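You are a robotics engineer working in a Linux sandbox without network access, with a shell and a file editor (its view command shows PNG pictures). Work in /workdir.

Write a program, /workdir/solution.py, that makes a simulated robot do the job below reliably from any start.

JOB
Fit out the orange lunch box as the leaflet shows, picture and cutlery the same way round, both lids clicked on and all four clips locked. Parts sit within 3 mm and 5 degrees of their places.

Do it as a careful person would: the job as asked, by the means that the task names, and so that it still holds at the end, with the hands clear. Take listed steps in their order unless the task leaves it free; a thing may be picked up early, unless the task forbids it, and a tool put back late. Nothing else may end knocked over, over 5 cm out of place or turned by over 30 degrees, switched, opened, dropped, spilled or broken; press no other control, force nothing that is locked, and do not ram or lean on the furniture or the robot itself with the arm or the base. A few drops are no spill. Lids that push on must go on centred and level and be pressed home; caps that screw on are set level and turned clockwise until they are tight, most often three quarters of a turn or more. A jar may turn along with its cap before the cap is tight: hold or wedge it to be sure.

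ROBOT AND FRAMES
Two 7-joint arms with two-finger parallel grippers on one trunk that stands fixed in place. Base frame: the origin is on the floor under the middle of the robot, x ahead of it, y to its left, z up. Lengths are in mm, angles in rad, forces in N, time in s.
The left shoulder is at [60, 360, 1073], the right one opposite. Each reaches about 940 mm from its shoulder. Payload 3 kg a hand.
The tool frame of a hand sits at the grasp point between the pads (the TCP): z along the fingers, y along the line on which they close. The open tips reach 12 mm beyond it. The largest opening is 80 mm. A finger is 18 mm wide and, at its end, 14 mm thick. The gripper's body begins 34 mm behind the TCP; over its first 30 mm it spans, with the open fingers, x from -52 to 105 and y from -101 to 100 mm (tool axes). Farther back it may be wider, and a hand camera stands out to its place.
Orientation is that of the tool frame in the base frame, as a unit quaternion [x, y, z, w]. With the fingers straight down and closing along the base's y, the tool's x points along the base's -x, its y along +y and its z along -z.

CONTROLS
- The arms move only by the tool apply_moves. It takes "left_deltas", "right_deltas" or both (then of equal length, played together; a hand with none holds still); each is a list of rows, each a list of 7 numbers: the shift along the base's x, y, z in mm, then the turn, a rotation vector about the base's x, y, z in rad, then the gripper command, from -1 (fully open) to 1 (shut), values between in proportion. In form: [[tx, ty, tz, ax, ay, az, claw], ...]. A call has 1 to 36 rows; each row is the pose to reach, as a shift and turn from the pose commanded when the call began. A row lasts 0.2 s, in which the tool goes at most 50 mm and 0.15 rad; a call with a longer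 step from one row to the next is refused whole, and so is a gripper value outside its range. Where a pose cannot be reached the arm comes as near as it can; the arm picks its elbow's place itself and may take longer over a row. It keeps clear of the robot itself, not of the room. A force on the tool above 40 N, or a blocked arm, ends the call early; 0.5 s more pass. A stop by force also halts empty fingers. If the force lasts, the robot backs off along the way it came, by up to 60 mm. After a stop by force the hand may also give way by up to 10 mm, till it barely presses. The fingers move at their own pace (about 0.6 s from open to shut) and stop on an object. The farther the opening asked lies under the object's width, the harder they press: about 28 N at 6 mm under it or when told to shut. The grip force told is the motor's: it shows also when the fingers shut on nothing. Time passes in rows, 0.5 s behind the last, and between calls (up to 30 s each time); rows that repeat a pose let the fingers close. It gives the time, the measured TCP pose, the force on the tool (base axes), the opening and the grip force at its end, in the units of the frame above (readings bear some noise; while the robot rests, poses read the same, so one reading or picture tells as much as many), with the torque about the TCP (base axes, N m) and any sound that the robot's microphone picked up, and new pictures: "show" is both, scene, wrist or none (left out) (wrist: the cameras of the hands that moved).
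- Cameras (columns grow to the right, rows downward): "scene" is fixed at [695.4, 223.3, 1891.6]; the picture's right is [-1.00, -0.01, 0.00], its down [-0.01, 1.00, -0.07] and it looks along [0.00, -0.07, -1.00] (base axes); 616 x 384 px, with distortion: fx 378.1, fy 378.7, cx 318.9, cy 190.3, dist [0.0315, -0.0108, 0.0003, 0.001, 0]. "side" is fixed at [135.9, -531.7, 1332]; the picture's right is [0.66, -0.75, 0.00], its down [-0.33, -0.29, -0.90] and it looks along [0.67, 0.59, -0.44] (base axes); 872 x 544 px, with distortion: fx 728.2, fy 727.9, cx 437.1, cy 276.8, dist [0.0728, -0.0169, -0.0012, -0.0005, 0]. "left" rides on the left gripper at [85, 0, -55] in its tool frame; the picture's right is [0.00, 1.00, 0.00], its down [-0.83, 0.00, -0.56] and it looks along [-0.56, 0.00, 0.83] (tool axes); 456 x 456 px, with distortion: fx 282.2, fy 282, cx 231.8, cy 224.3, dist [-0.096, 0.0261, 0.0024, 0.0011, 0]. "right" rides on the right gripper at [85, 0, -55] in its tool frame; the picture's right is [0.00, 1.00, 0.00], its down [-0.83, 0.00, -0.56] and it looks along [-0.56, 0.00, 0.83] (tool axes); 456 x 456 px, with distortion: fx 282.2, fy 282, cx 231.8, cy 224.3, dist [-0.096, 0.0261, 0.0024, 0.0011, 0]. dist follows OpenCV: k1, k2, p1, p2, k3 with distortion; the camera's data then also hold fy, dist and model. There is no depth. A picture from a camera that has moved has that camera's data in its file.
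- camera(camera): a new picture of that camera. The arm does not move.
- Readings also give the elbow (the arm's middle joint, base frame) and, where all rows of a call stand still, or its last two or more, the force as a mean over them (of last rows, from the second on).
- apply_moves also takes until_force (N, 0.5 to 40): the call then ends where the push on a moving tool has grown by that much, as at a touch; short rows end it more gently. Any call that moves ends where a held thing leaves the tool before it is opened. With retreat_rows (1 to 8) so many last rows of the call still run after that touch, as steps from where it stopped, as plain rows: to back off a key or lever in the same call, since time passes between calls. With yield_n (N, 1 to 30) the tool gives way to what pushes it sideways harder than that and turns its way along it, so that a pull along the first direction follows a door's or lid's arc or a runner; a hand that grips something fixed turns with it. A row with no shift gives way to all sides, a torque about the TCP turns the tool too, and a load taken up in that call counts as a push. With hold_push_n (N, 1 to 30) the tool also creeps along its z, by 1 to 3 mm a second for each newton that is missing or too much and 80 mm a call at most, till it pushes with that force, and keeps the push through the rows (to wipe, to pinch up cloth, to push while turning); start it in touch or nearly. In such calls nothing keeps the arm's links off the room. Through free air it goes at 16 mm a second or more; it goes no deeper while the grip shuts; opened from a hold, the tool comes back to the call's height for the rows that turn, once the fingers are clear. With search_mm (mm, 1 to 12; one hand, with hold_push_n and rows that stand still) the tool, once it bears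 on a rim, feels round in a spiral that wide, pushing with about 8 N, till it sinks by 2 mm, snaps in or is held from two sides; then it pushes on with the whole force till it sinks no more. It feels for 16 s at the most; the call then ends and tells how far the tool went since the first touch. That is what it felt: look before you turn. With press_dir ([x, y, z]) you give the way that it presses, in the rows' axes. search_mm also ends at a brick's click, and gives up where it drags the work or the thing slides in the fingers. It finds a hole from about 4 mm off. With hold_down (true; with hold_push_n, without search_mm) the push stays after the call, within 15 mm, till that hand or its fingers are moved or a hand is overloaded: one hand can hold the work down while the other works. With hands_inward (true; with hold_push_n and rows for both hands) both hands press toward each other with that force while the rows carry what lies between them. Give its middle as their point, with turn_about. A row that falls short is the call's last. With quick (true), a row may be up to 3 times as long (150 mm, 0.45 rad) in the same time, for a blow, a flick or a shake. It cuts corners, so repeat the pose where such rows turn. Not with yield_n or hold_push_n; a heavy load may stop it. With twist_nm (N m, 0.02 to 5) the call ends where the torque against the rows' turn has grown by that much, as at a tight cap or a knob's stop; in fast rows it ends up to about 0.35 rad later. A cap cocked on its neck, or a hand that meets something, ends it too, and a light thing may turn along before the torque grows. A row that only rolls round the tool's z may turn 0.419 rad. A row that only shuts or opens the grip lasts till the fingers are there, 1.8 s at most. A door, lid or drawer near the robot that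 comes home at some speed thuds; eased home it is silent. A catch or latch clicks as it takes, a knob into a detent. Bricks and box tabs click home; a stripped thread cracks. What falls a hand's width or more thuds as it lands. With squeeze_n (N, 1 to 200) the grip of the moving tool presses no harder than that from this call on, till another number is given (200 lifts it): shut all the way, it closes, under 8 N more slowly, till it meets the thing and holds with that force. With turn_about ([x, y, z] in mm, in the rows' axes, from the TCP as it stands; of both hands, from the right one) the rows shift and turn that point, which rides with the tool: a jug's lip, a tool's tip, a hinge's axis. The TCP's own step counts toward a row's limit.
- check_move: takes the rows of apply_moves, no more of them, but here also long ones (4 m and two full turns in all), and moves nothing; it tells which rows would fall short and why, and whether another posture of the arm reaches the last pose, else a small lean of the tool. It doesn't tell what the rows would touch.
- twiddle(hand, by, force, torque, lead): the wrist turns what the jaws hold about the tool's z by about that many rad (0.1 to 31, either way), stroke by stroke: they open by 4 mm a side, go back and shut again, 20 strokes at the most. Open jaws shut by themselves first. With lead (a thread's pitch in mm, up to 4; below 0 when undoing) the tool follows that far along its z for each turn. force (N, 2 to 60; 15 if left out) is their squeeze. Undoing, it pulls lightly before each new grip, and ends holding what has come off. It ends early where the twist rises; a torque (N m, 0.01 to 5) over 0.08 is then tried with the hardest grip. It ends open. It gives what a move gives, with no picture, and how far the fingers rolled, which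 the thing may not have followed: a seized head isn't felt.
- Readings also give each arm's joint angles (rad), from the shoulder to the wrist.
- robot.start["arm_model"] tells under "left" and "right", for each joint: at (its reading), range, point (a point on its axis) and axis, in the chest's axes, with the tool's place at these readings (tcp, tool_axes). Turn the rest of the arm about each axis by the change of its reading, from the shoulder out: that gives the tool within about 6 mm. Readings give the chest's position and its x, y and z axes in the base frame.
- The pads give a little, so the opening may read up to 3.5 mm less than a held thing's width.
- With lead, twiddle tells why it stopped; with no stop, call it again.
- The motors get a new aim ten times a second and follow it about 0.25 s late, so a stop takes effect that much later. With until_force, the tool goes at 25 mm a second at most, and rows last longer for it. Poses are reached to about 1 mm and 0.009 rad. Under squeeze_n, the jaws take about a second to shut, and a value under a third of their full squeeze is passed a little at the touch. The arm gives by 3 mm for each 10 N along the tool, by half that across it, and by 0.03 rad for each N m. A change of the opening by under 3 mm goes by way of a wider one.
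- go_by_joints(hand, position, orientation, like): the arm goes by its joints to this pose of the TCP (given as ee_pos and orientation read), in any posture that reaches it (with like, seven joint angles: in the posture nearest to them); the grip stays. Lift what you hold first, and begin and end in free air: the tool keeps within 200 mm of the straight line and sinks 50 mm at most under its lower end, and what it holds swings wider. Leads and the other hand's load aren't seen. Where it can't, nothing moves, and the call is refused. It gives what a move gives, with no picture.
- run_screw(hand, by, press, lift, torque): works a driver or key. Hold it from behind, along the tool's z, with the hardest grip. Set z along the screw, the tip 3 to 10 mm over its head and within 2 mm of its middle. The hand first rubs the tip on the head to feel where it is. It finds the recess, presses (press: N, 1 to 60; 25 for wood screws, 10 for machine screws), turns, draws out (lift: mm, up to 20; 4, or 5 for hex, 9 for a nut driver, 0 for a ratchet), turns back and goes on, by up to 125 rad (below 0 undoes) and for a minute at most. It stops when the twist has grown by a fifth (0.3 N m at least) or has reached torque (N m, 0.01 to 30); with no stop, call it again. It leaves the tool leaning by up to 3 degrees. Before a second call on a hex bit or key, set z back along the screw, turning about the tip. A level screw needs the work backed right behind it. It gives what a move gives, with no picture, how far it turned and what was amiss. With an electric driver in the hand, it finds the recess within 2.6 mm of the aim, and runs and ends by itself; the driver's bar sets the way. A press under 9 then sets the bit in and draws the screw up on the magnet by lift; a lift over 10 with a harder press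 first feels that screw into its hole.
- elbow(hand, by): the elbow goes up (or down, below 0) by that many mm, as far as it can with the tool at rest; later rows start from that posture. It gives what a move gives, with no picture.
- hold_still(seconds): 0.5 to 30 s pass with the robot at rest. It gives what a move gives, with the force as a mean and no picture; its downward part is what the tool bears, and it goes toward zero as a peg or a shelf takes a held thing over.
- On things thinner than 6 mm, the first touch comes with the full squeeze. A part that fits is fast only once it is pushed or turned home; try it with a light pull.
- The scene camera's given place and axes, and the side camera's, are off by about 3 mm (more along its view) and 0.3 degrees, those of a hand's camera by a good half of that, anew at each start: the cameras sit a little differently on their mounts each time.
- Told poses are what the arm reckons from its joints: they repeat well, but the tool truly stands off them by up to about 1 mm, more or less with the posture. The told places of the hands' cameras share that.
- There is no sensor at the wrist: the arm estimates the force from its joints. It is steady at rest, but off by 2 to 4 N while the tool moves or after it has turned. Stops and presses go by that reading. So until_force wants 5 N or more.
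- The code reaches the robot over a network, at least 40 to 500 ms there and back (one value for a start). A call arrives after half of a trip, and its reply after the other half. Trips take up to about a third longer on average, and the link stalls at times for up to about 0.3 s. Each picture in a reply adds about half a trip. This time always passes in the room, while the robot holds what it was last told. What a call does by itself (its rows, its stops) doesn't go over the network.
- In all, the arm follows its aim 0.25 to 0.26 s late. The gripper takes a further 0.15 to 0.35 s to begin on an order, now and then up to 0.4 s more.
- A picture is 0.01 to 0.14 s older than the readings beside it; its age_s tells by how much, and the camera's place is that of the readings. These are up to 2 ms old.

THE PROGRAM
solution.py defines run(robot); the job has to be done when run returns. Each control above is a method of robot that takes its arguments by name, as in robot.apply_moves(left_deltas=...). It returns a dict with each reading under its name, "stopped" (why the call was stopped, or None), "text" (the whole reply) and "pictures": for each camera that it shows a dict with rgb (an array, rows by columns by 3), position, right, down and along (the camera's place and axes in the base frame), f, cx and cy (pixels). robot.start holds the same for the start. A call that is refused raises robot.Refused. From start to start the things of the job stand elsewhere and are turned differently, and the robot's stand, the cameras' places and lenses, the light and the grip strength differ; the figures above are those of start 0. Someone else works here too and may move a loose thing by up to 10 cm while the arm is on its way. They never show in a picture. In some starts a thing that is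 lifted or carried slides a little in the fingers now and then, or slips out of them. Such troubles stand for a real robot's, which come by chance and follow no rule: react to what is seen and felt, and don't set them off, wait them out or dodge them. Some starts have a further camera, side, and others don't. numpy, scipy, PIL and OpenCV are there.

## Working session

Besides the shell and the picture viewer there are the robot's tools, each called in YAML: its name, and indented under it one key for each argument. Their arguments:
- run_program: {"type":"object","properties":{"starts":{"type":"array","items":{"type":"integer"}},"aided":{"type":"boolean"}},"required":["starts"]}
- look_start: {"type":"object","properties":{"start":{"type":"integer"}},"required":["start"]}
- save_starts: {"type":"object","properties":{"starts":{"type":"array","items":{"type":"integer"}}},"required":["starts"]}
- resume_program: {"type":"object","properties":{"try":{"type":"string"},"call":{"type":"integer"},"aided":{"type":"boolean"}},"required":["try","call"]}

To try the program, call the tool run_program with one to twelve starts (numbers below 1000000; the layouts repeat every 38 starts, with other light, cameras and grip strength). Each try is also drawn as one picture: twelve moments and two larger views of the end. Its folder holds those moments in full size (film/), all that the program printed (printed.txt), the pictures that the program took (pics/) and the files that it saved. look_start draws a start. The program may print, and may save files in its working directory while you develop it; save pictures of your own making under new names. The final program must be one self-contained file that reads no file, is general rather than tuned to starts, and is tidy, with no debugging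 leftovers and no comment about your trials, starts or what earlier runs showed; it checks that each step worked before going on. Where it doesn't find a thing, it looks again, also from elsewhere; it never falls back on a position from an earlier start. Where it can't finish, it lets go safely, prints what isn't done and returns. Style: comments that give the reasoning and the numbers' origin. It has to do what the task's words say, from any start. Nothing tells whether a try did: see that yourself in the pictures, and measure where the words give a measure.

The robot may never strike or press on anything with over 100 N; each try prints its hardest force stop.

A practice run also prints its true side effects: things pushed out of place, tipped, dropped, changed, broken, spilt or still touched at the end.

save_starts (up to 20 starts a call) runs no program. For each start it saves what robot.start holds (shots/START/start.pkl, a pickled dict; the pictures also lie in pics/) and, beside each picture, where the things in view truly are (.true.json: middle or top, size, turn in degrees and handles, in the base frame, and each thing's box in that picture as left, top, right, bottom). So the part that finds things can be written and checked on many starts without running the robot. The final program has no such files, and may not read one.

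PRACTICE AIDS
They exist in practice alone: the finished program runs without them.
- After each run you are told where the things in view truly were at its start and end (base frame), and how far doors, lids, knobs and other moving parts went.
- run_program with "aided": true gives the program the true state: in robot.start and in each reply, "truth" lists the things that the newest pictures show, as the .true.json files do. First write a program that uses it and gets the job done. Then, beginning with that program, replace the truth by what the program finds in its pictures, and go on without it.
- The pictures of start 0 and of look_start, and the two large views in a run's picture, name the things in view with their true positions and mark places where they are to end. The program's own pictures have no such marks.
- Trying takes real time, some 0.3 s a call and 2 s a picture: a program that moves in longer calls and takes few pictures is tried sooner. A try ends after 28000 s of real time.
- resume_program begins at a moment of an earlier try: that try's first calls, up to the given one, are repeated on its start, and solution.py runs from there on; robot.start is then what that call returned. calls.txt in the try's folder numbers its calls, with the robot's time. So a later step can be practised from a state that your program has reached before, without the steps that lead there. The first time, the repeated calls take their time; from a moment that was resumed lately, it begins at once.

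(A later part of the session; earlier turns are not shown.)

View /tmp/sheet.png

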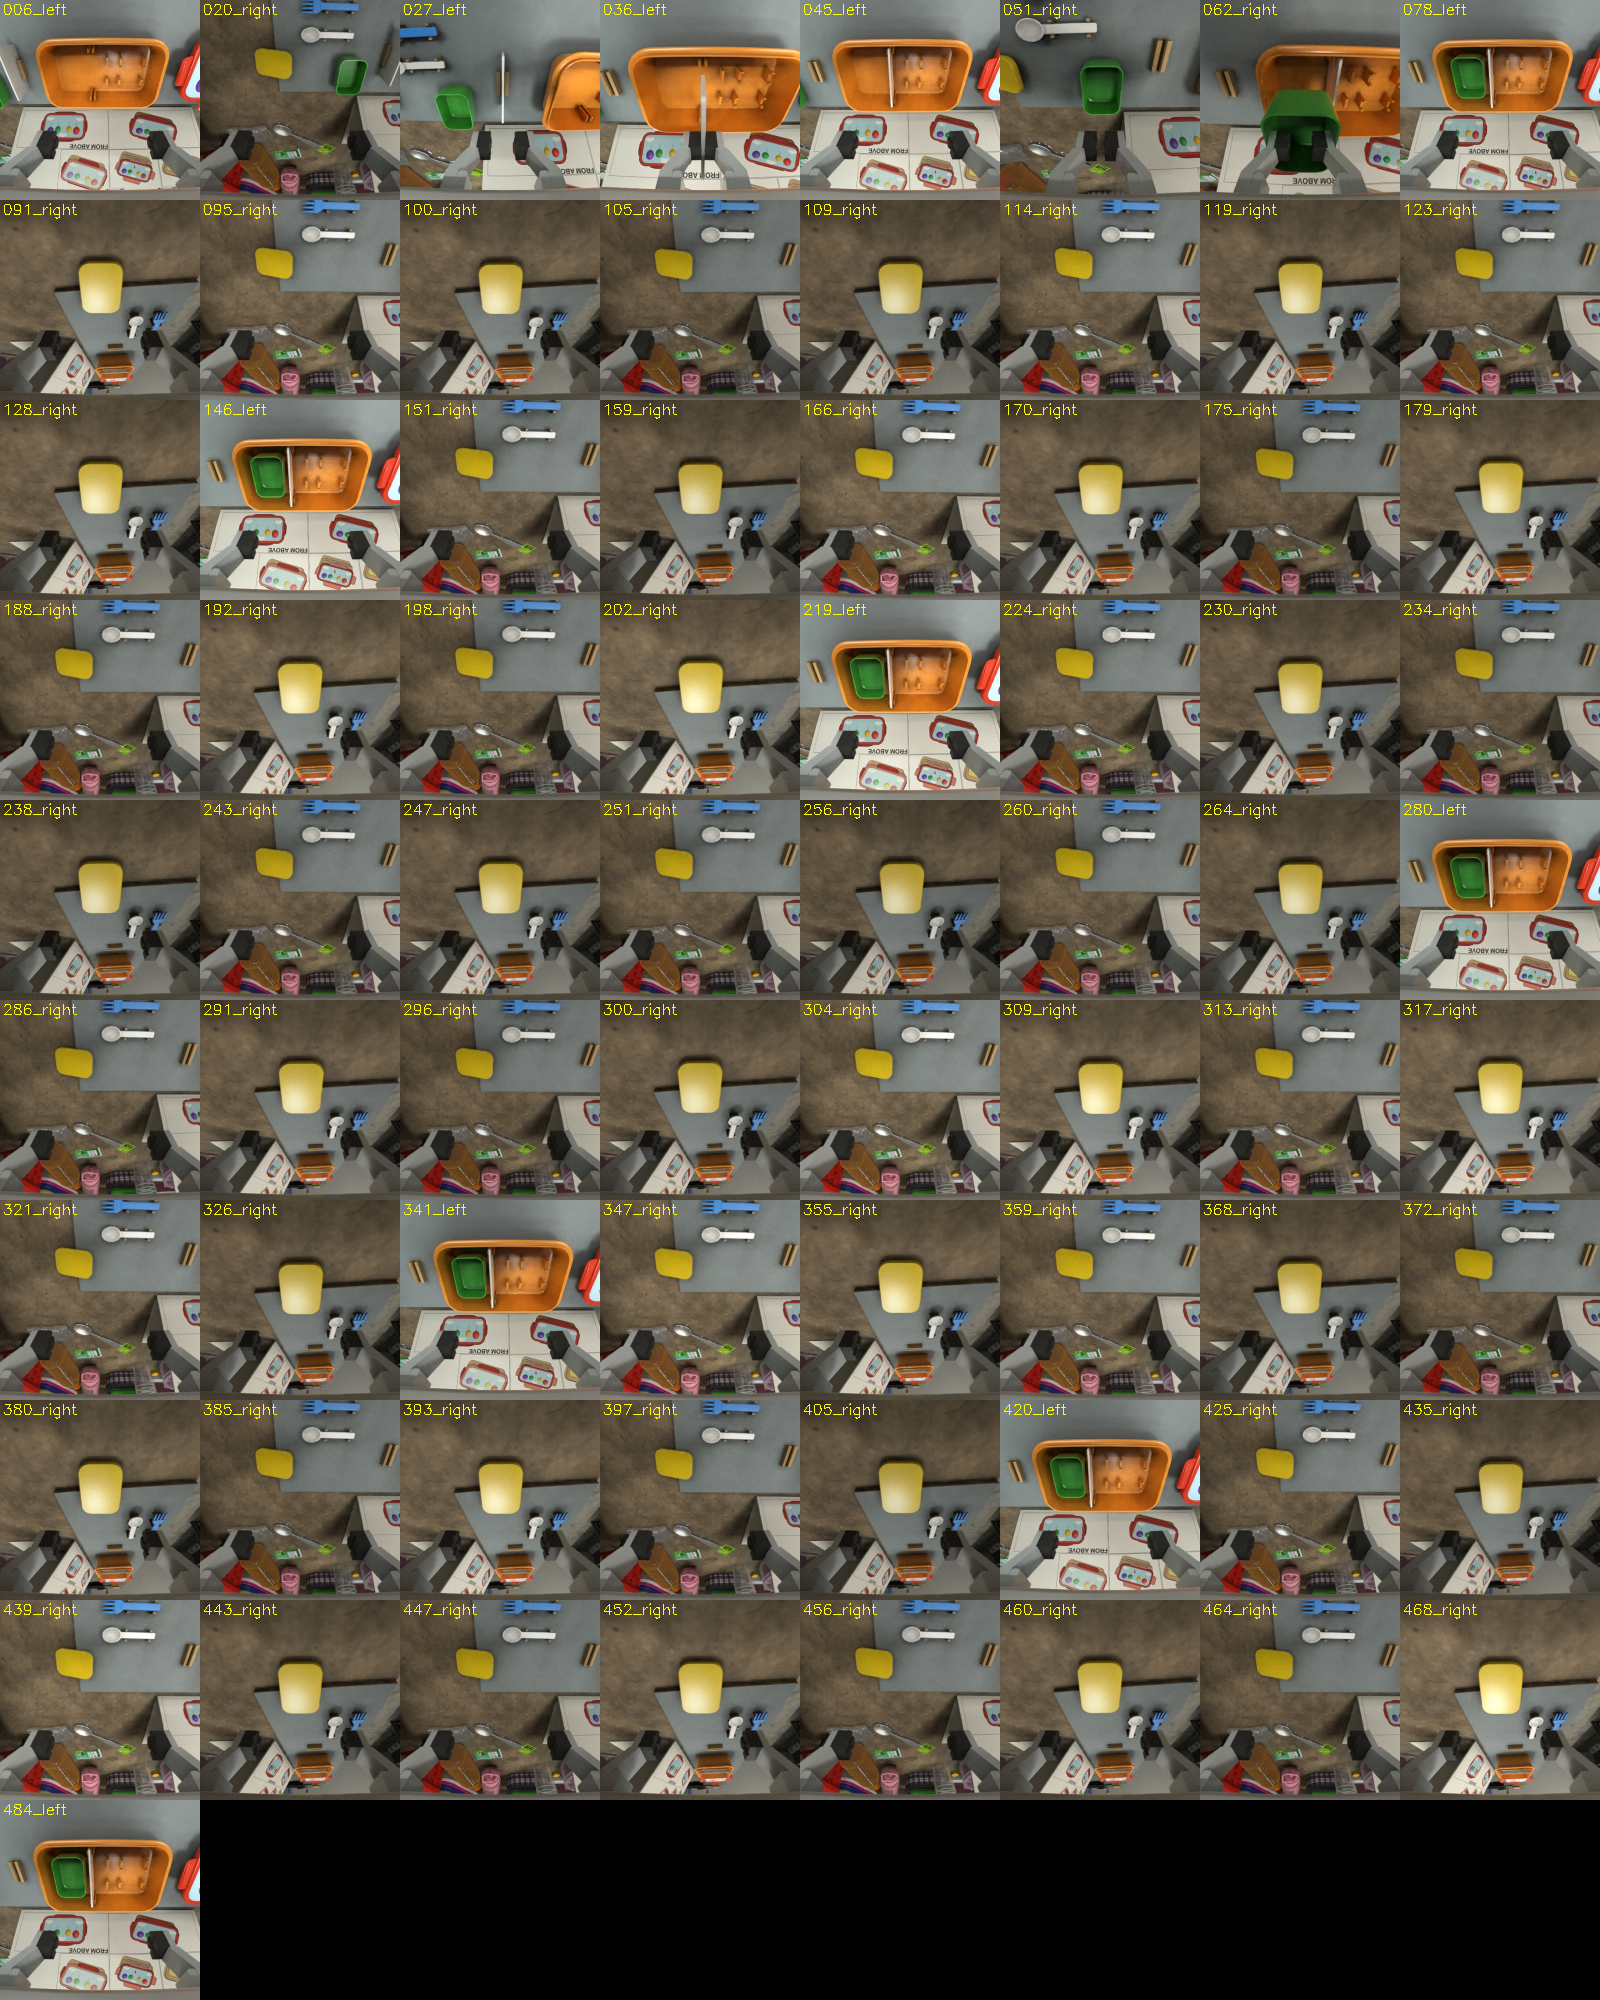

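```bash
cd /workdir/dev && sed -n 270,320p p5_job.py && cat p2_vis.py
```

```text
        at, room = self.bench.where[part], self.room(part)
        spare = tuple(part.rescue(at)) if part.rescue else part.spare_grips
        direct = None
        for _, arm, grip in self.ranked(at, self.ways_in(part, room), room)[:1]:
            direct = arm, grip, None
            tilted = part is TUB_LID and lean(at) > 3 and not self.bench.holds(part)   # too much for its shallow grip
            if not tilted and self.misses(at @ grip.tool) < 2:
                return direct
        spots = list(self.free_spots(part, room))
        for _, arm, grip in self.ranked(at, itertools.product([0], self.arms, spare + part.grips), room):
            if (spot := self.best_spot(arm, grip, spots, room)) is not None:
                return arm, grip, None if grip.release is part.goal else spot
        return direct

    def draw_out(self, part):
        """Slide a flat part that no grip gets at to a better place."""
        bench, at = self.bench, self.bench.where[part]
        x, y, _ = relative(bench.frame, at @ part.blocks[0][0])[:3, 3]
        if -160 < y < -100:   # too low beside the box for the gripper's body: out of that gap, then away
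            shift, turn = (HAND_OVER[0][0] - x, HAND_OVER[0][1] - y if x < -50 else 0), 0
        elif part is TUB_LID and x > 110 and lean(at) < 1:   # one that leans would flip under the fingers
            # Too far behind the board: up to its corner, and square to the arm.
            shift, turn = np.clip((128 - x, -380 - y), -40, 40), np.clip(wrapped(5 - yaw_of(at), 90), -20, 20)
        else:
            return
        self.slide(part, pose(*bench.frame[:3, :2] @ shift) @ at @ pose(yaw=turn))

    def approach(self, part):
        """Bring a hand over a part and see that it is still there, for it may
        have been moved while the arm was on its way. Gives the plan."""
        bench = self.bench
        for again in range(5):
            self.search(part)
            expected, plan = bench.where[part], self.plan(part)
            if plan is None:   # perhaps it was only seen poorly
                if again:
                    self.draw_out(part)
                self.survey(part, bench.where[part][:3, 3])
                continue
            arm, grip, _ = plan
            spot = plan[2]  #DBG
            log('PLAN', part.name, arm.name, to_vector(grip.tool @ DOWN), grip.width, None if spot is None else to_vector(relative(bench.frame, spot)))  #DBG
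            self.use(arm)
            self.travel(expected @ grip.tool @ pose(z=-HOVER), grip.enter)
            if (bench.update(arm.look(), part) and max(apart(expected, bench.where[part])) < 6
                    and self.ranked(bench.where[part], [(0, arm, grip)], self.room(part))):
                return plan
        raise Trouble(f"neither hand can take the {part.name} as it lies")

    def take(self, part):
        """Pick a part up; gives the spot to hand it over at, or None if it can go straight in."""
# -------------------------------------------------------------------- vision

CAMERA_AT = np.array([85.0, 0.0, -55.0])   # a hand camera's nominal place in the tool frame

# Per colour: the hue, how far it may stray, and the least saturation. The bench
# and the wooden rests share the box's hue, but stay under its saturation.
COLOURS = {"red": (3, 14, 0.35), "orange": (29, 16, 0.55), "yellow": (54, 14, 0.45),
           "green": (115, 40, 0.25), "blue": (214, 20, 0.3)}


def ramp(value, low, high):
    return np.clip((value - low) / (high - low), 0, 1)


def sample(image, pixels):
    """The image's values at an array of pixels, rows by columns by 2."""
    return cv2.remap(image, pixels.astype(np.float32), None, cv2.INTER_LINEAR, borderMode=cv2.BORDER_REPLICATE)


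def finger_solids(width):
    """The fingers in the tool frame: pads 18 wide and 14 thick, on arms that flare outward."""
    def section(z, half_x, inner, outer):
        return [[x, width / 2 + y, z] for x in (-half_x, half_x) for y in (inner, outer)]
    pad = section(12, 9, 0, 14) + section(-4.5, 9, 0, 17)
    root = section(-4.5, 9, 8, 17) + section(-24, 10, 12, 26) + section(-34, 10, 10, 27)
    return [np.array(piece) * [1, side, 1] for piece in (pad, root) for side in (1, -1)]


PALM = corners(block((-17, 17), (-100, 100), (-36, -34)))   # the face of the gripper's body


class View:
    """A picture freed of lens distortion, with its camera's pose."""

    def __init__(self, picture, eye=None):
        height, width = picture["rgb"].shape[:2]
        lens = np.array([[picture["f"], 0, picture["cx"]],
                         [0, picture.get("fy", picture["f"]), picture["cy"]], [0, 0, 1]])
        border = 20   # room for what the lens has drawn inward
        self.focal, self.centre = lens.diagonal()[:2], lens[:2, 2] + border
        source, _ = cv2.initUndistortRectifyMap(
            lens, np.array(picture.get("dist", [0] * 5), float), None,
            lens + [[0, 0, border], [0, 0, border], [0, 0, 0]],
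            (width + 2 * border, height + 2 * border), cv2.CV_32FC2)
        self.rgb = sample(np.asarray(picture["rgb"], np.float32) / 255, source)
        self.hidden = ((source < 2) | (source > [width - 3, height - 3])).any(axis=2).astype(np.uint8)
        self.eye = np.array(picture["position"] if eye is None else eye, float)
        self.axes = np.array([picture["right"], picture["down"], picture["along"]], float)
        self.scores = {}

    def project(self, points):
        local = (points - self.eye) @ self.axes.T
        return local[..., :2] / np.maximum(local[..., 2:], 5) * self.focal + self.centre

    def on_level(self, pixel, z):
        """The point at height z that a pixel shows."""
        ray = np.r_[(pixel - self.centre) / self.focal, 1] @ self.axes
        return self.eye + ray * (z - self.eye[2]) / min(ray[2], -0.05)

    def scale(self, point):
        """Pixels per mm at a point."""
        return self.focal[0] / max((point - self.eye) @ self.axes[2], 30)

    def cover(self, solids, frame, grow=0):
        """The mask of the pixels that these bodies would fill."""
        mask = np.zeros_like(self.hidden)
        for points in solids:
            hull = cv2.convexHull(np.int32(np.round(self.project(placed(frame, points)))))
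            cv2.fillConvexPoly(mask, hull, 1)
            if grow:
                cv2.polylines(mask, [hull], True, 1, 2 * grow)
        return mask

    def score(self, colour):
        """An image that falls by about 1 from a part of this colour to what lies behind it."""
        if colour not in self.scores:
            smooth = cv2.GaussianBlur(self.rgb, (0, 0), 0.7)
            if colour in ("white", "light"):   # only a ratio holds in any light: half as bright again
                score = np.log((smooth.min(axis=2) if colour == "white" else smooth[..., 1]) + 0.05) / np.log(1.5)
            elif colour.startswith("not "):
                score = 1 - self.score(colour[4:])
            else:
                hue, saturation, value = cv2.split(cv2.cvtColor(smooth, cv2.COLOR_RGB2HSV))
                middle, stray, least = COLOURS[colour]
                score = (ramp(np.abs(wrapped(hue - middle)), stray + 4, stray - 4)
                         * ramp(saturation, least - 0.1, least + 0.1) * ramp(value, 0.05, 0.12))
            self.scores[colour] = score.astype(np.float32)
        return self.scores[colour]

    def along(self, starts, ends):
        """Points about 2 px apart along these lines, with the lines' normals in the picture."""
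        way = self.project(ends) - self.project(starts)
        length = np.linalg.norm(way, axis=1) + 1e-9
        run = np.r_[0, np.cumsum(np.minimum(length, 600))]
        share, line = np.modf(np.interp(np.arange(1, run[-1], 2), run, np.arange(len(run))))
        line = line.astype(int)
        normals = way[:, ::-1] * [1, -1] / length[:, None]
        return starts[line] + share[:, None] * (ends - starts)[line], normals[line]

    def outline(self, part, frame):
        """Points on a part's silhouette, with its outward normals."""
        hulls = []
        for points in part.solids:
            points = placed(frame, points)
            hulls.append(points[cv2.convexHull(np.float32(self.project(points)), returnPoints=False)[:, 0]])
        points, normals = self.along(np.vstack(hulls), np.vstack([np.roll(h, -1, axis=0) for h in hulls]))
        keep = sample(self.cover(part.solids, frame), (self.project(points) + 2.5 * normals)[None])[0] == 0
        if part.sharp:
            keep &= part.sharp(*(placed(np.linalg.inv(frame), p) for p in (points, self.eye)))
        return points[keep], normals[keep]

    def edges(self, colour, pixels, normals, reach, hidden):
        """How far along each normal the colour ends, whether it does, and whether that can be seen."""
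        steps = np.arange(-reach - 2.5, reach + 2.6, 0.5)
        probes = pixels[:, None] + steps[:, None] * normals[:, None]
        score = sample(self.score(colour), probes)
        blocked = cv2.dilate(sample(hidden, probes), np.ones((1, 11)))[:, 5:-5] > 0
        # The score says which edge is the part's; the raw colours say more exactly where it lies.
        fall = np.clip(np.maximum(score[:, :-10], score[:, 2:-8]) - score[:, 10:], 0, 1) * ~blocked
        slope = np.linalg.norm(gaussian_filter1d(sample(self.rgb, probes), 1.6, axis=1, order=1), axis=2)
        peak = (slope[:, 5:-5] >= slope[:, 4:-6]) & (slope[:, 5:-5] > slope[:, 6:-4])
        merit = peak * fall * np.sqrt(slope[:, 5:-5]) * (1 - 0.4 * (steps[5:-5] / reach) ** 2)
        rows, best = np.arange(len(pixels)), merit.argmax(axis=1)
        before, at, after = (slope[rows, best + k] for k in (4, 5, 6))
        fine = np.clip((after - before) / np.maximum(2 * at - before - after, 1e-9), -1, 1) / 4
        seen = ~blocked[:, blocked.shape[1] // 2]
        found = seen & (fall * peak > 0.25)[rows, best] & (at > 0.008)   # twice the grain's slope
        return steps[best + 5] + fine, found, seen

    def misfit(self, colour, outline, frames, reach, hidden):
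        """The edges round a model at the first of these poses, and how far the others move its outline."""
        points, normals = outline(frames[0])
        local = placed(np.linalg.inv(frames[0]), points)
        pixels, *moved = [self.project(placed(frame, local)) for frame in frames]
        return *self.edges(colour, pixels, normals, reach, hidden), ((moved - pixels) * normals).sum(axis=2).T

    def sight(self, part, hidden=0):
        return self, lambda frame: self.outline(part, frame), self.hidden | hidden

    def shows_marks(self, part, frame):
        return all(sample(self.score(colour), self.project(placed(frame, [[point]])))[0, 0] > 0.3
                   for colour, point in part.marks)

    def blobs(self, colour):
        """Outlines of the patches of a colour; for white, at several levels of brightness."""
        score = self.score(colour)
        levels = np.arange(np.percentile(score, 25), score.max(), 0.4) if colour == "white" else [0.5]
        for level in levels:
            mask = np.uint8((score > level) & (self.hidden == 0))
            for contour in cv2.findContours(mask, cv2.RETR_LIST, cv2.CHAIN_APPROX_SIMPLE)[0]:
                if cv2.contourArea(contour, oriented=True) < -40:   # holes run the other way round
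                    yield contour

    def guesses(self, part, contour, level, attitude):
        """Poses that lay the part's silhouette over a patch, each with the share of overlap."""
        def middle(mask):
            moments = cv2.moments(mask, True)
            return np.array([moments["m10"], moments["m01"]]) / max(moments["m00"], 1)

        patch = cv2.drawContours(np.zeros_like(self.hidden), [contour], 0, 1, -1)
        points = placed(attitude, np.vstack(part.solids))
        height = level + attitude[2, 3] + np.ptp(points[:, 2]) / 2
        spot = self.on_level(middle(patch), height)
        for yaw in range(0, 180 if part.symmetric and lean(attitude) < 1 else 360, 10):
            frame = pose(*spot, yaw) @ pose(*-points.mean(axis=0)) @ attitude
            frame = pose(*spot - self.on_level(middle(self.cover(part.solids, frame)), height)) @ frame
            mask = self.cover(part.solids, frame) & ~self.hidden
            if self.shows_marks(part, frame):
                yield cv2.countNonZero(mask & patch) / cv2.countNonZero(mask | patch), frame

    def contrast(self, part, frame):
        """How much more of the part's colour there is inside its silhouette than just outside."""
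        inside, around = (self.cover(part.solids, frame, grow) & ~self.hidden for grow in (0, 5))
        score = self.score(part.colour)
        return cv2.mean(score, inside)[0] - cv2.mean(score, around - inside)[0] if inside.any() else 0.0

    def roughness(self, blocks, frame):
        """How much edge there is where these blocks would be seen."""
        grey = cv2.GaussianBlur(self.rgb.mean(axis=2), (0, 0), 1)
        return np.hypot(*np.gradient(grey))[self.cover(map(corners, blocks), frame, 2) > 0].mean()

    def camera_error(self, tool, width):
        """How far a hand camera sits off its nominal place, from where it sees the
        borders between the dark pads and the light fingers; None if they don't show."""
        y, top = width / 2 + 9.3, -4.1
        starts = [[9, y, top + 13], [7, y, top], [9, -y, top + 1.5], [-7, -y, top]]
        ends = [[9, y, top + 1.5], [-7, y, top], [9, -y, top + 13], [7, -y, top]]
        sight = self, lambda frame: self.along(placed(frame, starts), placed(frame, ends)), self.hidden
        fingers, match, _ = align("not white", [sight], tool, (3, 3, 3, 0.01, 0.01, 0.01))
        return -relative(tool, fingers)[:3, 3] if match > 0.85 else None


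def align(colour, sights, guess, doubt):
    """Move a model until its edges lie on the pictures' (Gauss-Newton, robust weights).

    sights: for each picture its view, the model's outline at a pose, and the mask of what is hidden.
    doubt: how far the guess may be off along and about the model's x, y and z.
    Gives the pose, the share of the visible edges that match, and the share that is visible."""
    change, doubt = np.zeros(6), np.array(doubt, float)
    first = np.clip(2 * np.r_[doubt[:2], doubt[2] / 2].max() * sights[0][0].scale(guess[:3, 3]), 4, 24)
    for reach in np.r_[np.geomspace(first, 3, 8).round(), 3]:
        frames = [guess @ from_vector(change + nudge) for nudge in np.eye(7, 6, -1) * 0.01]
        offset, found, seen, moves = map(np.concatenate, zip(*[
            view.misfit(colour, outline, frames, reach, hidden) for view, outline, hidden in sights]))
        if found.sum() < 12:
            return guess, 0.0, seen.mean()
        rates, step = moves / 0.01, np.zeros(6)
        for width in (reach, reach / 2, reach / 4):
            # Neighbouring edge points err alike: a picture's all together count as 12 readings of 0.35 px.
            weight = found / (1 + ((offset - rates @ step) / width) ** 2) ** 2 * 100 * len(sights) / found.sum()
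            step = np.linalg.solve(rates.T * weight @ rates + np.diag(doubt ** -2),
                                   rates.T * weight @ offset - change / doubt ** 2)
        change += step
    matched = found * np.exp(-((offset - rates @ step) / 2) ** 2)
    return guess @ from_vector(change), matched.sum() / seen.sum(), seen.mean()
```

```bash
cd /workdir/dev && cat p4_bench.py; ls; cat build.py
```

```text
# --------------------------------------------------------------------- bench

MATCH = 0.65   # a part counts as seen when this share of its visible outline lies on edges


class Bench:
    """What is where, as last seen."""

    def __init__(self, frame):
        self.frame = frame   # the box's spot on the work board
        self.where = {}
        self.astray = set()  # parts that have fallen and don't lie flat

    def anchor(self, box):
        """Take the box, seen at this pose, to stand on its spot."""
        self.frame = self.where[BOX] = pose(*box[:3, 3], wrapped(yaw_of(box), 180))

    def blocks(self, without):
        return [(self.where[part] @ frame, half)
                for part in self.where if part is not without for frame, half in part.blocks]

    def clearance(self, without=None):
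        """A function that tells how far some balls keep from everything known."""
        blocks = self.blocks(without) + [(self.frame @ frame, half) for frame, half in FURNITURE]
        into = np.linalg.inv([frame for frame, _ in blocks])
        halves = np.array([half for _, half in blocks])

        def gap(balls):
            over = np.abs(into[:, :3, :3] @ balls[:, :3].T + into[:, :3, 3:]) - halves[:, :, None]
            return (np.linalg.norm(np.maximum(over, 0), axis=1) + np.minimum(over.max(axis=1), 0) - balls[:, 3]).min()
        return gap

    def in_box(self, point):
        x, y, _ = placed(np.linalg.inv(self.where.get(BOX, self.frame)), point)
        return abs(x) < 60 and abs(y) < 100

    def holds(self, part):
        return part in self.where and self.in_box(self.where[part][:3, 3])

    def level(self, part, point):
        """The height of the part's underside if it lies flat at this point."""
        x, y, _ = placed(np.linalg.inv(self.frame), point)
        if part is BOX:
            height = 0
        elif self.in_box(point):
            height = part.goal[2, 3]
        elif part.holder and np.hypot(x - part.holder[0], y - part.holder[1]) < 30:
            height = part.holder[2]
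        else:
            height = 0 if x < 85 and abs(y) < 380 else -9
        return self.frame[2, 3] + height

    def plausible(self, part, point):
        """Whether the point lies in the work area; the leaflet's pictures and the clutter behind don't."""
        x, y, z = placed(np.linalg.inv(self.frame), point)
        if part is BOX:
            return abs(x) < 300 and abs(z) < 80
        return -140 < x < (100 if -200 < y < 230 else 230) and abs(y) < 570 and -30 < z < 80

    def occluders(self, view, part, frame):
        """The mask of the other parts' blocks that stand between the camera and this part."""
        points, front = placed(frame, np.vstack(part.solids)), []
        for middle, half in self.blocks(part):
            local = placed(np.linalg.inv(middle), np.r_[[view.eye], points])
            outside = np.c_[local - half, -local - half]
            if outside[0, outside[1:].min(axis=0).argmax()] < 0:
                front.append(corners((middle, half)))
        return view.cover(front, np.eye(4), 2)

    def fit(self, view, part, guess, doubt):
        model = SEEN_IN_BOX.get(part, part) if self.in_box(guess[:3, 3]) else part
        hidden = self.occluders(view, part, guess)
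        return max((align(model.colour, [view.sight(model, hidden)], guess, doubt)
                    for model in ((BOX, BOX_IN_SHADE) if part is BOX else [model])), key=lambda result: result[1])

    def resting(self, view, part, guess):
        """The part's pose near a guess and how well it matches. One picture tells height
        and tilt poorly, so the part is taken to lie flat unless that fits clearly worse."""
        tilts = np.where(part.sides[1::-1] > 40, 10, 1)   # a narrow part's roll doesn't show
        free, free_match, seen = self.fit(view, part, guess, (4, 4, 8, *tilts, 5))
        level = pose(*free[:2, 3], self.level(part, free[:3, 3]), yaw_of(free))
        flat, match, _ = self.fit(view, part, level, (3, 3, 0.6, 0.1, 0.1, 3))
        flat = pose(*flat[:2, 3], level[2, 3], yaw_of(flat))
        log('  measure', part.name, 'free %.2f flat %.2f seen %.2f' % (free_match, match, seen), to_vector(relative(self.frame, flat)), 'free-flat', to_vector(relative(flat, free)))  #DBG
        if seen < 0.3 or not view.shows_marks(part, free):
            return guess, 0.0
        margin = 0.1 if self.in_box(flat[:3, 3]) else 0.05   # the box's glow blurs the edges
        alike = match > free_match - margin or max(apart(flat, free)) < 2
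        strayed = match > 0.8 and lean(free) > 20   # so much tilt would have spoilt the flat fit
        return (flat, match) if alike or strayed else (free, free_match)

    def measure(self, view, part, guess):
        """The same, with more starts for a slender part: slid along itself, it still matches fairly well."""
        best = self.resting(view, part, guess)
        if part.sides[:2].max() > 3 * part.sides[:2].min():
            for shift in (8, -8, 16, -16, 24, -24):
                if 0.5 < best[1] < 0.9:
                    slid = guess @ pose(*shift * (part.sides == part.sides.max()))
                    best = max(best, self.resting(view, part, slid), key=lambda result: result[1])
        return best

    def candidates(self, view, part, attitudes):
        """Rough poses for the patches of a part's colour and size, the best overlap first."""
        sides = np.sort(part.sides)
        guesses = []
        for contour in view.blobs(part.colour):
            middle, size, _ = cv2.minAreaRect(contour)
            spot = view.on_level(np.array(middle), self.frame[2, 3] + 15)
            short, long = np.sort(size) / view.scale(spot)
            # Under 55 px a shape can't be told from its look-alikes.
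            if (self.plausible(part, spot) and max(size) > 55
                    and 0.55 < long / sides[2] < 1.7 and short < 1.6 * np.hypot(*sides[:2])):
                for attitude in attitudes:
                    guesses += view.guesses(part, contour, self.level(part, spot), attitude)
        return [guess for overlap, guess in sorted(guesses, key=lambda entry: -entry[0])[:5] if overlap > 0.5]

    def find(self, view, part):
        """Search the whole picture for a part; gives its pose or None."""
        best, best_match = None, MATCH + 0.1
        for guess in self.candidates(view, part, [pose()]):
            frame, match = self.measure(view, part, self.fit(view, part, guess, (8, 8, 8, 4, 4, 6))[0])
            if match > best_match and self.plausible(part, frame[:3, 3]):
                best, best_match = frame, match
        return best

    def fit_all(self, views, part, guess, doubt):
        model = SEEN_FALLEN.get(part, part)
        sights = [view.sight(model, self.occluders(view, part, guess)) for view in views]
        return align(model.colour, sights, guess, doubt)

    def triangulate(self, views, part):
        """Find a part that may lie any way and at any height. Each picture's
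        guesses slide along its line of sight to where the other pictures agree."""
        model, starts = SEEN_FALLEN.get(part, part), []
        for view, attitude in itertools.product(views, (pose(), pose(z=45), *part.falls)):
            for guess in self.candidates(view, model, [attitude]):
                ray = view.eye - guess[:3, 3]
                frames = [pose(*ray * rise / ray[2]) @ guess for rise in range(-30, 56, 5)]
                contrasts = [sum(other.contrast(model, frame) for other in views) for frame in frames]
                starts.append((max(contrasts), frames[np.argmax(contrasts)]))
        best, best_match = None, MATCH
        for _, frame in sorted(starts, key=lambda start: -start[0])[:12]:
            for doubt in ((6, 6, 8, 15, 20, 8), (2, 2, 3, 5, 20, 3)):
                frame, match, seen = self.fit_all(views, part, frame, doubt)
            if match > best_match and seen > 0.4 and self.plausible(part, frame[:3, 3]):
                best, best_match = frame, match
        log('  triangulate', part.name, '%.2f' % best_match, None if best is None else (to_vector(relative(self.frame, best)), lean(best).round()))  #DBG
        self.match = best_match  #DBG
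        return best

    def locate(self, views, part):
        """Note where several pictures show a part; tells whether they do."""
        self.astray.discard(part)
        frame = self.triangulate(views, part)
        if frame is None:
            return any(self.update(view, part) for view in views)
        if part in (FORK, SPOON) and abs(roll := rolled_about_y(frame)) < 15:   # so little roll doesn't show
            frame = frame @ pose(pitch=-roll)
        flat = pose(*frame[:2, 3], self.level(part, frame[:3, 3]), yaw_of(frame))
        if lean(frame) < 4 and frame[2, 3] < flat[2, 3] + 2.5:
            frame = flat
        else:
            self.astray.add(part)
        lowest = placed(frame, np.vstack(SEEN_FALLEN.get(part, part).solids))[:, 2].min()
        self.where[part] = raised(frame, np.clip(self.frame[2, 3] - lowest, 0, 2) if part in self.astray else 0)
        return True

    def update(self, view, part):
        """Look for a part where it was, then in the whole picture; forget its place if it isn't there."""
        before = self.where.get(part)
        if part in self.astray:
            self.where[part], match, _ = self.fit_all([view], part, before, (0.5, 0.5, 0.5, 0.5, 0.5, 0.5))
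            log('  still', part.name, '%.2f' % match)  #DBG
            if match > MATCH - 0.15:   # what it lies on hides some edges
                return True
            self.astray.discard(part)
        frame, match = (None, 0) if before is None else self.measure(view, part, before)
        if match < MATCH:
            frame = self.find(view, part)
        if frame is None:
            if part is not BOX:
                self.where.pop(part, None)
            return False
        self.shift(part, frame)
        return True

    def confirm(self, view, part):
        """Touch up a well-known pose from a picture that shows only some of the part."""
        before = self.where[part]
        frame, match, _ = self.fit(view, part, before, (1, 1, 0.4, 0.1, 0.1, 0.7))
        log('  confirm', part.name, '%.2f seen %.2f' % (match, _), to_vector(relative(before, frame)))  #DBG
        if match > MATCH:
            self.shift(part, pose(*frame[:2, 3], before[2, 3], yaw_of(frame)))
        return match > MATCH

    def shift(self, part, frame):
        """Note a part's new pose; what is in the box goes along with it."""
        if part is BOX and BOX in self.where:
            motion = frame @ np.linalg.inv(self.where[BOX])
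            self.where.update({other: motion @ at for other, at in self.where.items() if self.in_box(at[:3, 3])})
        self.where[part] = frame


bak
build.py
bundle.py
calls.py
cases.pkl
cases.py
collect.py
dbg.py
drops.py
e1.py
e2.py
e3.py
e4.py
e5.py
e6.py
e7.py
ed.py
ev
exp.py
exp0.py
geo.py
head.py
kin.py
ld.py
leaf.py
lg
lib0.py
m.png
m1.png
m2.png
mock.py
mock0.py
mont.py
mv.py
old
p0_geo.py
p1_parts.py
p2_vis.py
p3_arm.py
p4_bench.py
p5_job.py
pa.txt
pad.py
pad2.py
panel1.png
panel2.png
panel3.png
panel4.png
panel5.png
panel6.png
pb.txt
pc.py
plans.py
plans_after.txt
plans_before.txt
rb
res.py
sh
t.py
tl
tr.py
tri.py
why.py
import sys
d='/workdir/dev/'; final='final' in sys.argv
s=open(d+'head.py').read()+open(d+'p0_geo.py').read()+('' if final else open(d+'dbg.py').read())+''.join(open(d+f+'.py').read() for f in('p1_parts','p2_vis','p3_arm','p4_bench','p5_job'))
if len(sys.argv)>1 and not final: s=s.replace('DROPS={}','DROPS='+sys.argv[1])
if final: s=''.join(l for l in s.splitlines(True) if '#DBG' not in l)
open('/workdir/solution.py','w').write(s); print(len(s.splitlines()),'lines')
```

```bash
cd /workdir/dev && cat ld.py; cat ed.py; cat dbg.py | head -70; cat ../runs/066_start206/pics/091_right.json; grep -n "TUB_LID = " -A12 p1_parts.py; grep -n "def view" -A22 p3_arm.py; grep -n "SEEN_" p1_parts.py
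```

```text
import pickle,glob,os,json,time
from tr import *
from mont import mont
for f in ('p0_geo','p1_parts','p2_vis','p3_arm','p4_bench'): exec(open(f'/workdir/dev/{f}.py').read())
np.set_printoptions(suppress=True,precision=2,linewidth=200)
def toolof(rep,h):
    T=pose(*rep[h+'_ee_pos']); T[:3,:3]=Rotation.from_quat(rep[h+'_orientation']).as_matrix(); return T
def draw(v,im=None,k=2):
    if im is None: im=cv2.resize((v.rgb[:,:,::-1]*255*(1-.4*v.hidden[:,:,None])).astype(np.uint8),None,fx=k,fy=k,interpolation=cv2.INTER_CUBIC)
    if not hasattr(v,'last'): return im
    px,n,o,f,s,m=v.last
    for p,ff,ss,mm in zip(px,f,s,m):
        q=((p+.5)*k).astype(int)
        if ss and 0<=q[0]<im.shape[1] and 0<=q[1]<im.shape[0]: im[q[1],q[0]]=(0,255,0) if mm else (255,0,255); im[q[1]-1,q[0]]=im[q[1],q[0]]
    return im
def getview(s,i):
    st,REC=pickle.load(open(f'/workdir/runs/014_start{s}/rec.pkl','rb')); X,Y,_=truth(s)['orange lunch box']['centre']
    h,tag,rep,rr=REC[i];T=toolof(rep,h); v=View(rr['pictures'][h],placed(T,CAMERA_AT))
    T0=toolof(st,h); e=View(st['pictures'][h],placed(T0,CAMERA_AT)).camera_error(T0,80); v.eye=placed(T,CAMERA_AT+e); v.hidden|=v.cover(finger_solids(80),T,3)
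    return v,pose(X,Y,769)
def rect(v,P,z,ys,xs,k=10,grid=5):
    y=np.arange(ys[1],ys[0],-1/k);x=np.arange(xs[1],xs[0],-1/k); G=np.stack([*np.meshgrid(x,y,indexing='ij'),np.full((len(x),len(y)),z)],-1)
    im=np.ascontiguousarray((np.clip(cv2.remap(v.rgb,v.project(placed(P,G)).astype(np.float32),None,cv2.INTER_CUBIC),0,1)[:,:,::-1]*255).astype(np.uint8))
    for gy in range(int(np.ceil(ys[0]/grid))*grid,int(ys[1]),grid):
        if gy%10==0: cv2.putText(im,str(gy),(int((ys[1]-gy)*k)-8,10),0,.35,(255,255,255))
        for gx in range(int(np.ceil(xs[0]/grid))*grid,int(xs[1]),grid):
            cv2.circle(im,(int(round((ys[1]-gy)*k)),int(round((xs[1]-gx)*k))),1,(255,255,0),-1)
            if gx%10==0: cv2.putText(im,str(gx),(0,int((xs[1]-gx)*k)+3),0,.35,(255,255,255))
    return im

NAMES={BOX:('orange lunch box',25),LID:('balloon lunch box lid',5),DIVIDER:('lunch box divider',22),TUB:('pickle tub',16),TUB_LID:('pickle tub lid',6),FORK:('small fork',2),SPOON:('small spoon',3)}
def err(part,P,TT):
    n,h=NAMES[part]; t=TT[n]
    return np.r_[placed(P,[0,0,h])-t['centre'],wrapped(yaw_of(P)-t['yaw']-90,180 if part.symmetric or part is BOX else 360),lean(P)-t['tilt']]
def log(*a): pass

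def runview(run,i):
    """The i-th LOOK of a run, as the program saw it, and the bench frame's origin."""
    d=glob.glob(f'/workdir/runs/{run}*')[0]; h,T,w,errs,O=pickle.load(open(d+'/shots.pkl','rb'))[i]
    f=[x for x in sorted(glob.glob(d+'/pics/*.png'),key=lambda x:int(os.path.basename(x).split('_')[0])) if not os.path.basename(x).startswith('000') and ('left' in x or 'right' in x)][i]
    p=json.load(open(f[:-4]+'.json')); p['rgb']=cv2.imread(f)[:,:,::-1]
    v=View(p,placed(T,CAMERA_AT+np.median(errs,axis=0))); v.hidden|=v.cover([PALM,*finger_solids(w)],T,2); v.tool=T; v.file=f
    return v,pose(*O)
def overlay(v,part,F,k=3,half=(300,300),at=None):
    im=cv2.resize((v.rgb[:,:,::-1]*255).astype(np.uint8),None,fx=k,fy=k,interpolation=cv2.INTER_CUBIC)
    for p in v.project(v.outline(part,F)[0]): cv2.circle(im,tuple(((p+.5)*k).astype(int).tolist()),0,(0,255,255),1)
    c=(v.project(F[:3,3] if at is None else placed(F,at))*k).astype(int)-half; c=np.maximum(c,0)
    return im[c[1]:c[1]+2*half[1],c[0]:c[0]+2*half[0]][::-1,::-1]

def looks(run):
    """Truth logged at each LOOK: {i: {name: (x,y,z,yaw,tilt)}}"""
    out={}
    for l in open(glob.glob(f'/workdir/runs/{run}*')[0]+'/log.txt'):
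        if l.startswith('  LOOK'):
            a=l.split('|'); out[int(a[0].split()[1])]={b.split()[0]:np.array([float(x.lstrip('yt')) for x in b.split()[1:]]) for b in a[1:]}
    return out

def followed(pattern,runs='0[23]*'):
    """(run, look index, line) for each LOOK followed by a log line that matches."""
    out=[]
    for d in sorted(glob.glob(f'/workdir/runs/{runs}')):
        if not os.path.exists(d+'/shots.pkl') or not os.path.exists(d+'/log.txt'): continue
        i=None
        for l in open(d+'/log.txt'):
            if l.startswith('  LOOK'): i=int(l.split()[1])
            elif re.search(pattern,l) and i is not None: out.append((os.path.basename(d),i,l.strip())); i=None
    return out
def ed(f,*pairs):
    f='/workdir/dev/'+f; s=open(f).read()
    for a,b in zip(pairs[::2],pairs[1::2]):
        assert s.count(a)==1,(f,s.count(a),a)
        s=s.replace(a,b)
    open(f,'w').write(s)
def between(f,a,b,new):
    f='/workdir/dev/'+f; s=open(f).read(); i=s.index(a); j=s.index(b,i+1) if b else len(s)
    open(f,'w').write(s[:i]+new+s[j:])
import pickle
LOG=open('log.txt','w'); ORIGIN=np.zeros(3)
np.set_printoptions(suppress=True,precision=1,linewidth=200)
def log(*a): print(*a,file=LOG,flush=True)
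def trace(arm,target):
    L=arm.reply;h=arm.name
    known=('left_','right_','chest','t:','pictures')
    extra=[l[:150] for l in L['text'].split('\n') if not l.startswith(known) and 'joints allow' not in l and 'so far' not in l and not l.endswith('can: row 1')]
    y,t=yaw_of(arm.pose@DOWN),tilt_of(arm.pose@DOWN); w=arm.wrist(arm.pose)-arm.shoulder; e=np.array(L[h+"_elbow"])-arm.shoulder; dev=(w[0]*e[1]-w[1]*e[0])/np.hypot(*w[:2])
    log('   ',L['t'],h[0],arm.pose[:3,3]-ORIGIN,'e%d'%dev,'yaw %.1f'%y,t,'err',(arm.pose-target)[:3,3],'F',*L[h+'_ft_force'],'w',L[h+'_grip_width'],L[h+'_gripper_force'],*extra)
SHOTS=[]
def shot(arm,r):
    SHOTS.append((arm.name,arm.pose,arm.width,list(arm.camera_errors),ORIGIN.copy())); pickle.dump(SHOTS,open('shots.pkl','wb'))
    T=r.get('truth') or []; T=T['things'] if isinstance(T,dict) else T
    keep={'lunch box divider':'div','pickle tub':'tub','pickle tub lid':'tlid','small fork':'fork','small spoon':'spoon','balloon lunch box lid':'lid','orange lunch box':'box'}
    log('  LOOK',len(SHOTS)-1,*['| %s %d %d %d y%d t%d'%(keep[t['name']],*t['centre'],t['yaw']+90,t.get('tilt',0)) for t in T if t['name'] in keep])
DROPS={}
def hook(job):
    """Practice only: let go of a part somewhere on its way, to try out the recovery."""
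    if not DROPS: return
    rng=np.random.default_rng(int(abs(sum(job.robot.start['pictures']['scene']['position']))*1000))
    todo={n for n,p in DROPS.items() if n not in('tries','skip') and rng.random()<p}; log('DROPS',todo)
    full=job.to_do; last=max([i for i,p in enumerate(PARTS) if p.name in todo],default=0)
    N=DROPS.get('tries',4); over=set(); do=job.do
    job.to_do=lambda: [s for s in full() if s in PARTS[:last+1] and s not in over and s.name not in DROPS.get('skip',())]
    def limited(step):
        if job.tries[step]>N: over.add(step); print('GAVE UP',step.name); log('GAVE UP')
        else: do(step)
    job.do=limited
    globals()['TRIES']=N+1
    for arm in job.arms:
        def cruise(route,step,arm=arm,real=arm.cruise):
            h=job.held
            if h and h.part.name in todo:
                todo.remove(h.part.name); rows=arm.path([arm.aim,*route],10)
                real([rows[rng.integers(len(rows))]],step)
                arm.fingers(h.grip.enter); arm.fingers(h.grip.hold); raise Trouble('TEST DROP')
            real(route,step)
        arm.cruise=cruise
{"position": [694.8, -368.8, 892.8], "right": [-0.9966, 0.0796, 0.0238], "down": [0.0703, 0.6545, 0.7528], "along": [0.0443, 0.7518, -0.6579], "f": 282.2, "cx": 231.8, "cy": 224.3, "fy": 282.0, "dist": [-0.096, 0.0261, 0.0024, 0.0011, 0], "model": "radial", "age_s": 0.026}176:TUB_LID = Part(
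177-    "tub lid", "yellow", goal=pose(0, -54, 32.6), entry=20,
178-    solids=[solid((37.8, 26.8, 13.8, 3.5), (37.8, 26.8, 13.8, 11.3))],
179-    blocks=[block((-38, 38), (-20, 20), (3, 12)), block((-31, 31), (-27, 27), (3, 12))],
180-    grips=tuple(Grip(hand(z=20.5, yaw=yaw), 75, 80, 80, cost=4) for yaw in (90, -90)),
181-    spare_grips=outside_grips(76, 54, [15, 17, 19]), marks=(("yellow", (0, 0, 11.5)),))
182-
183-# Between the two cradles, and shallow, so that the fingers' flare stays over the rim.
184-# The higher grip is for a piece that lies flat on the board.
185-HANDLE_GRIPS = tuple(Grip(hand(y=16, z=z, yaw=yaw), 8.8, 18, 12.5, cost=cost)
186-                     for z, cost in ((10, 0), (13, 2)) for yaw in (90, -90))
187-HANDLE = solid((5, 30, 1.5, 3), y=15)   # its top; the sides are in the shade until it is lifted
188-CUTLERY_BLOCKS = [block((-5, 5), (-15, 45), (0, 4)), block((-12, 12), (-45, -15), (0, 5))]
170:    def view(self, picture):
171-        """The hand camera sits 1 to 3 mm off its nominal place; the fingers show by how much."""
172-        view = View(picture, placed(self.pose, CAMERA_AT))
173-        if self.width > 79 and (error := view.camera_error(self.pose, 80)) is not None:
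174-            self.camera_errors.append(error)
175-        if self.camera_errors:
176-            view.eye = placed(self.pose, CAMERA_AT + np.median(self.camera_errors, axis=0))
177-        view.hidden |= view.cover([PALM, *finger_solids(self.width)], self.pose, 2)
178-        return view
179-
180-    def look(self):
181-        reply = self.robot.camera(camera=self.name)
182-        shot(self, reply)  #DBG
183-        return self.view(reply["pictures"][self.name])
184-
185-
224:SEEN_IN_BOX = {TUB: replace(TUB, sharp=lambda points, eye: points[:, 2] > 28),
226:SEEN_IN_HAND = {part: replace(part, solids=[solid((5, 30, 1.5, 0), (5, 30, 1.5, 3.6), y=15), part.solids[1]])
227:                for part in (FORK, SPOON)} | {TUB: SEEN_IN_BOX[TUB]}
228:SEEN_FALLEN = SEEN_IN_HAND | {DIVIDER: replace(
```

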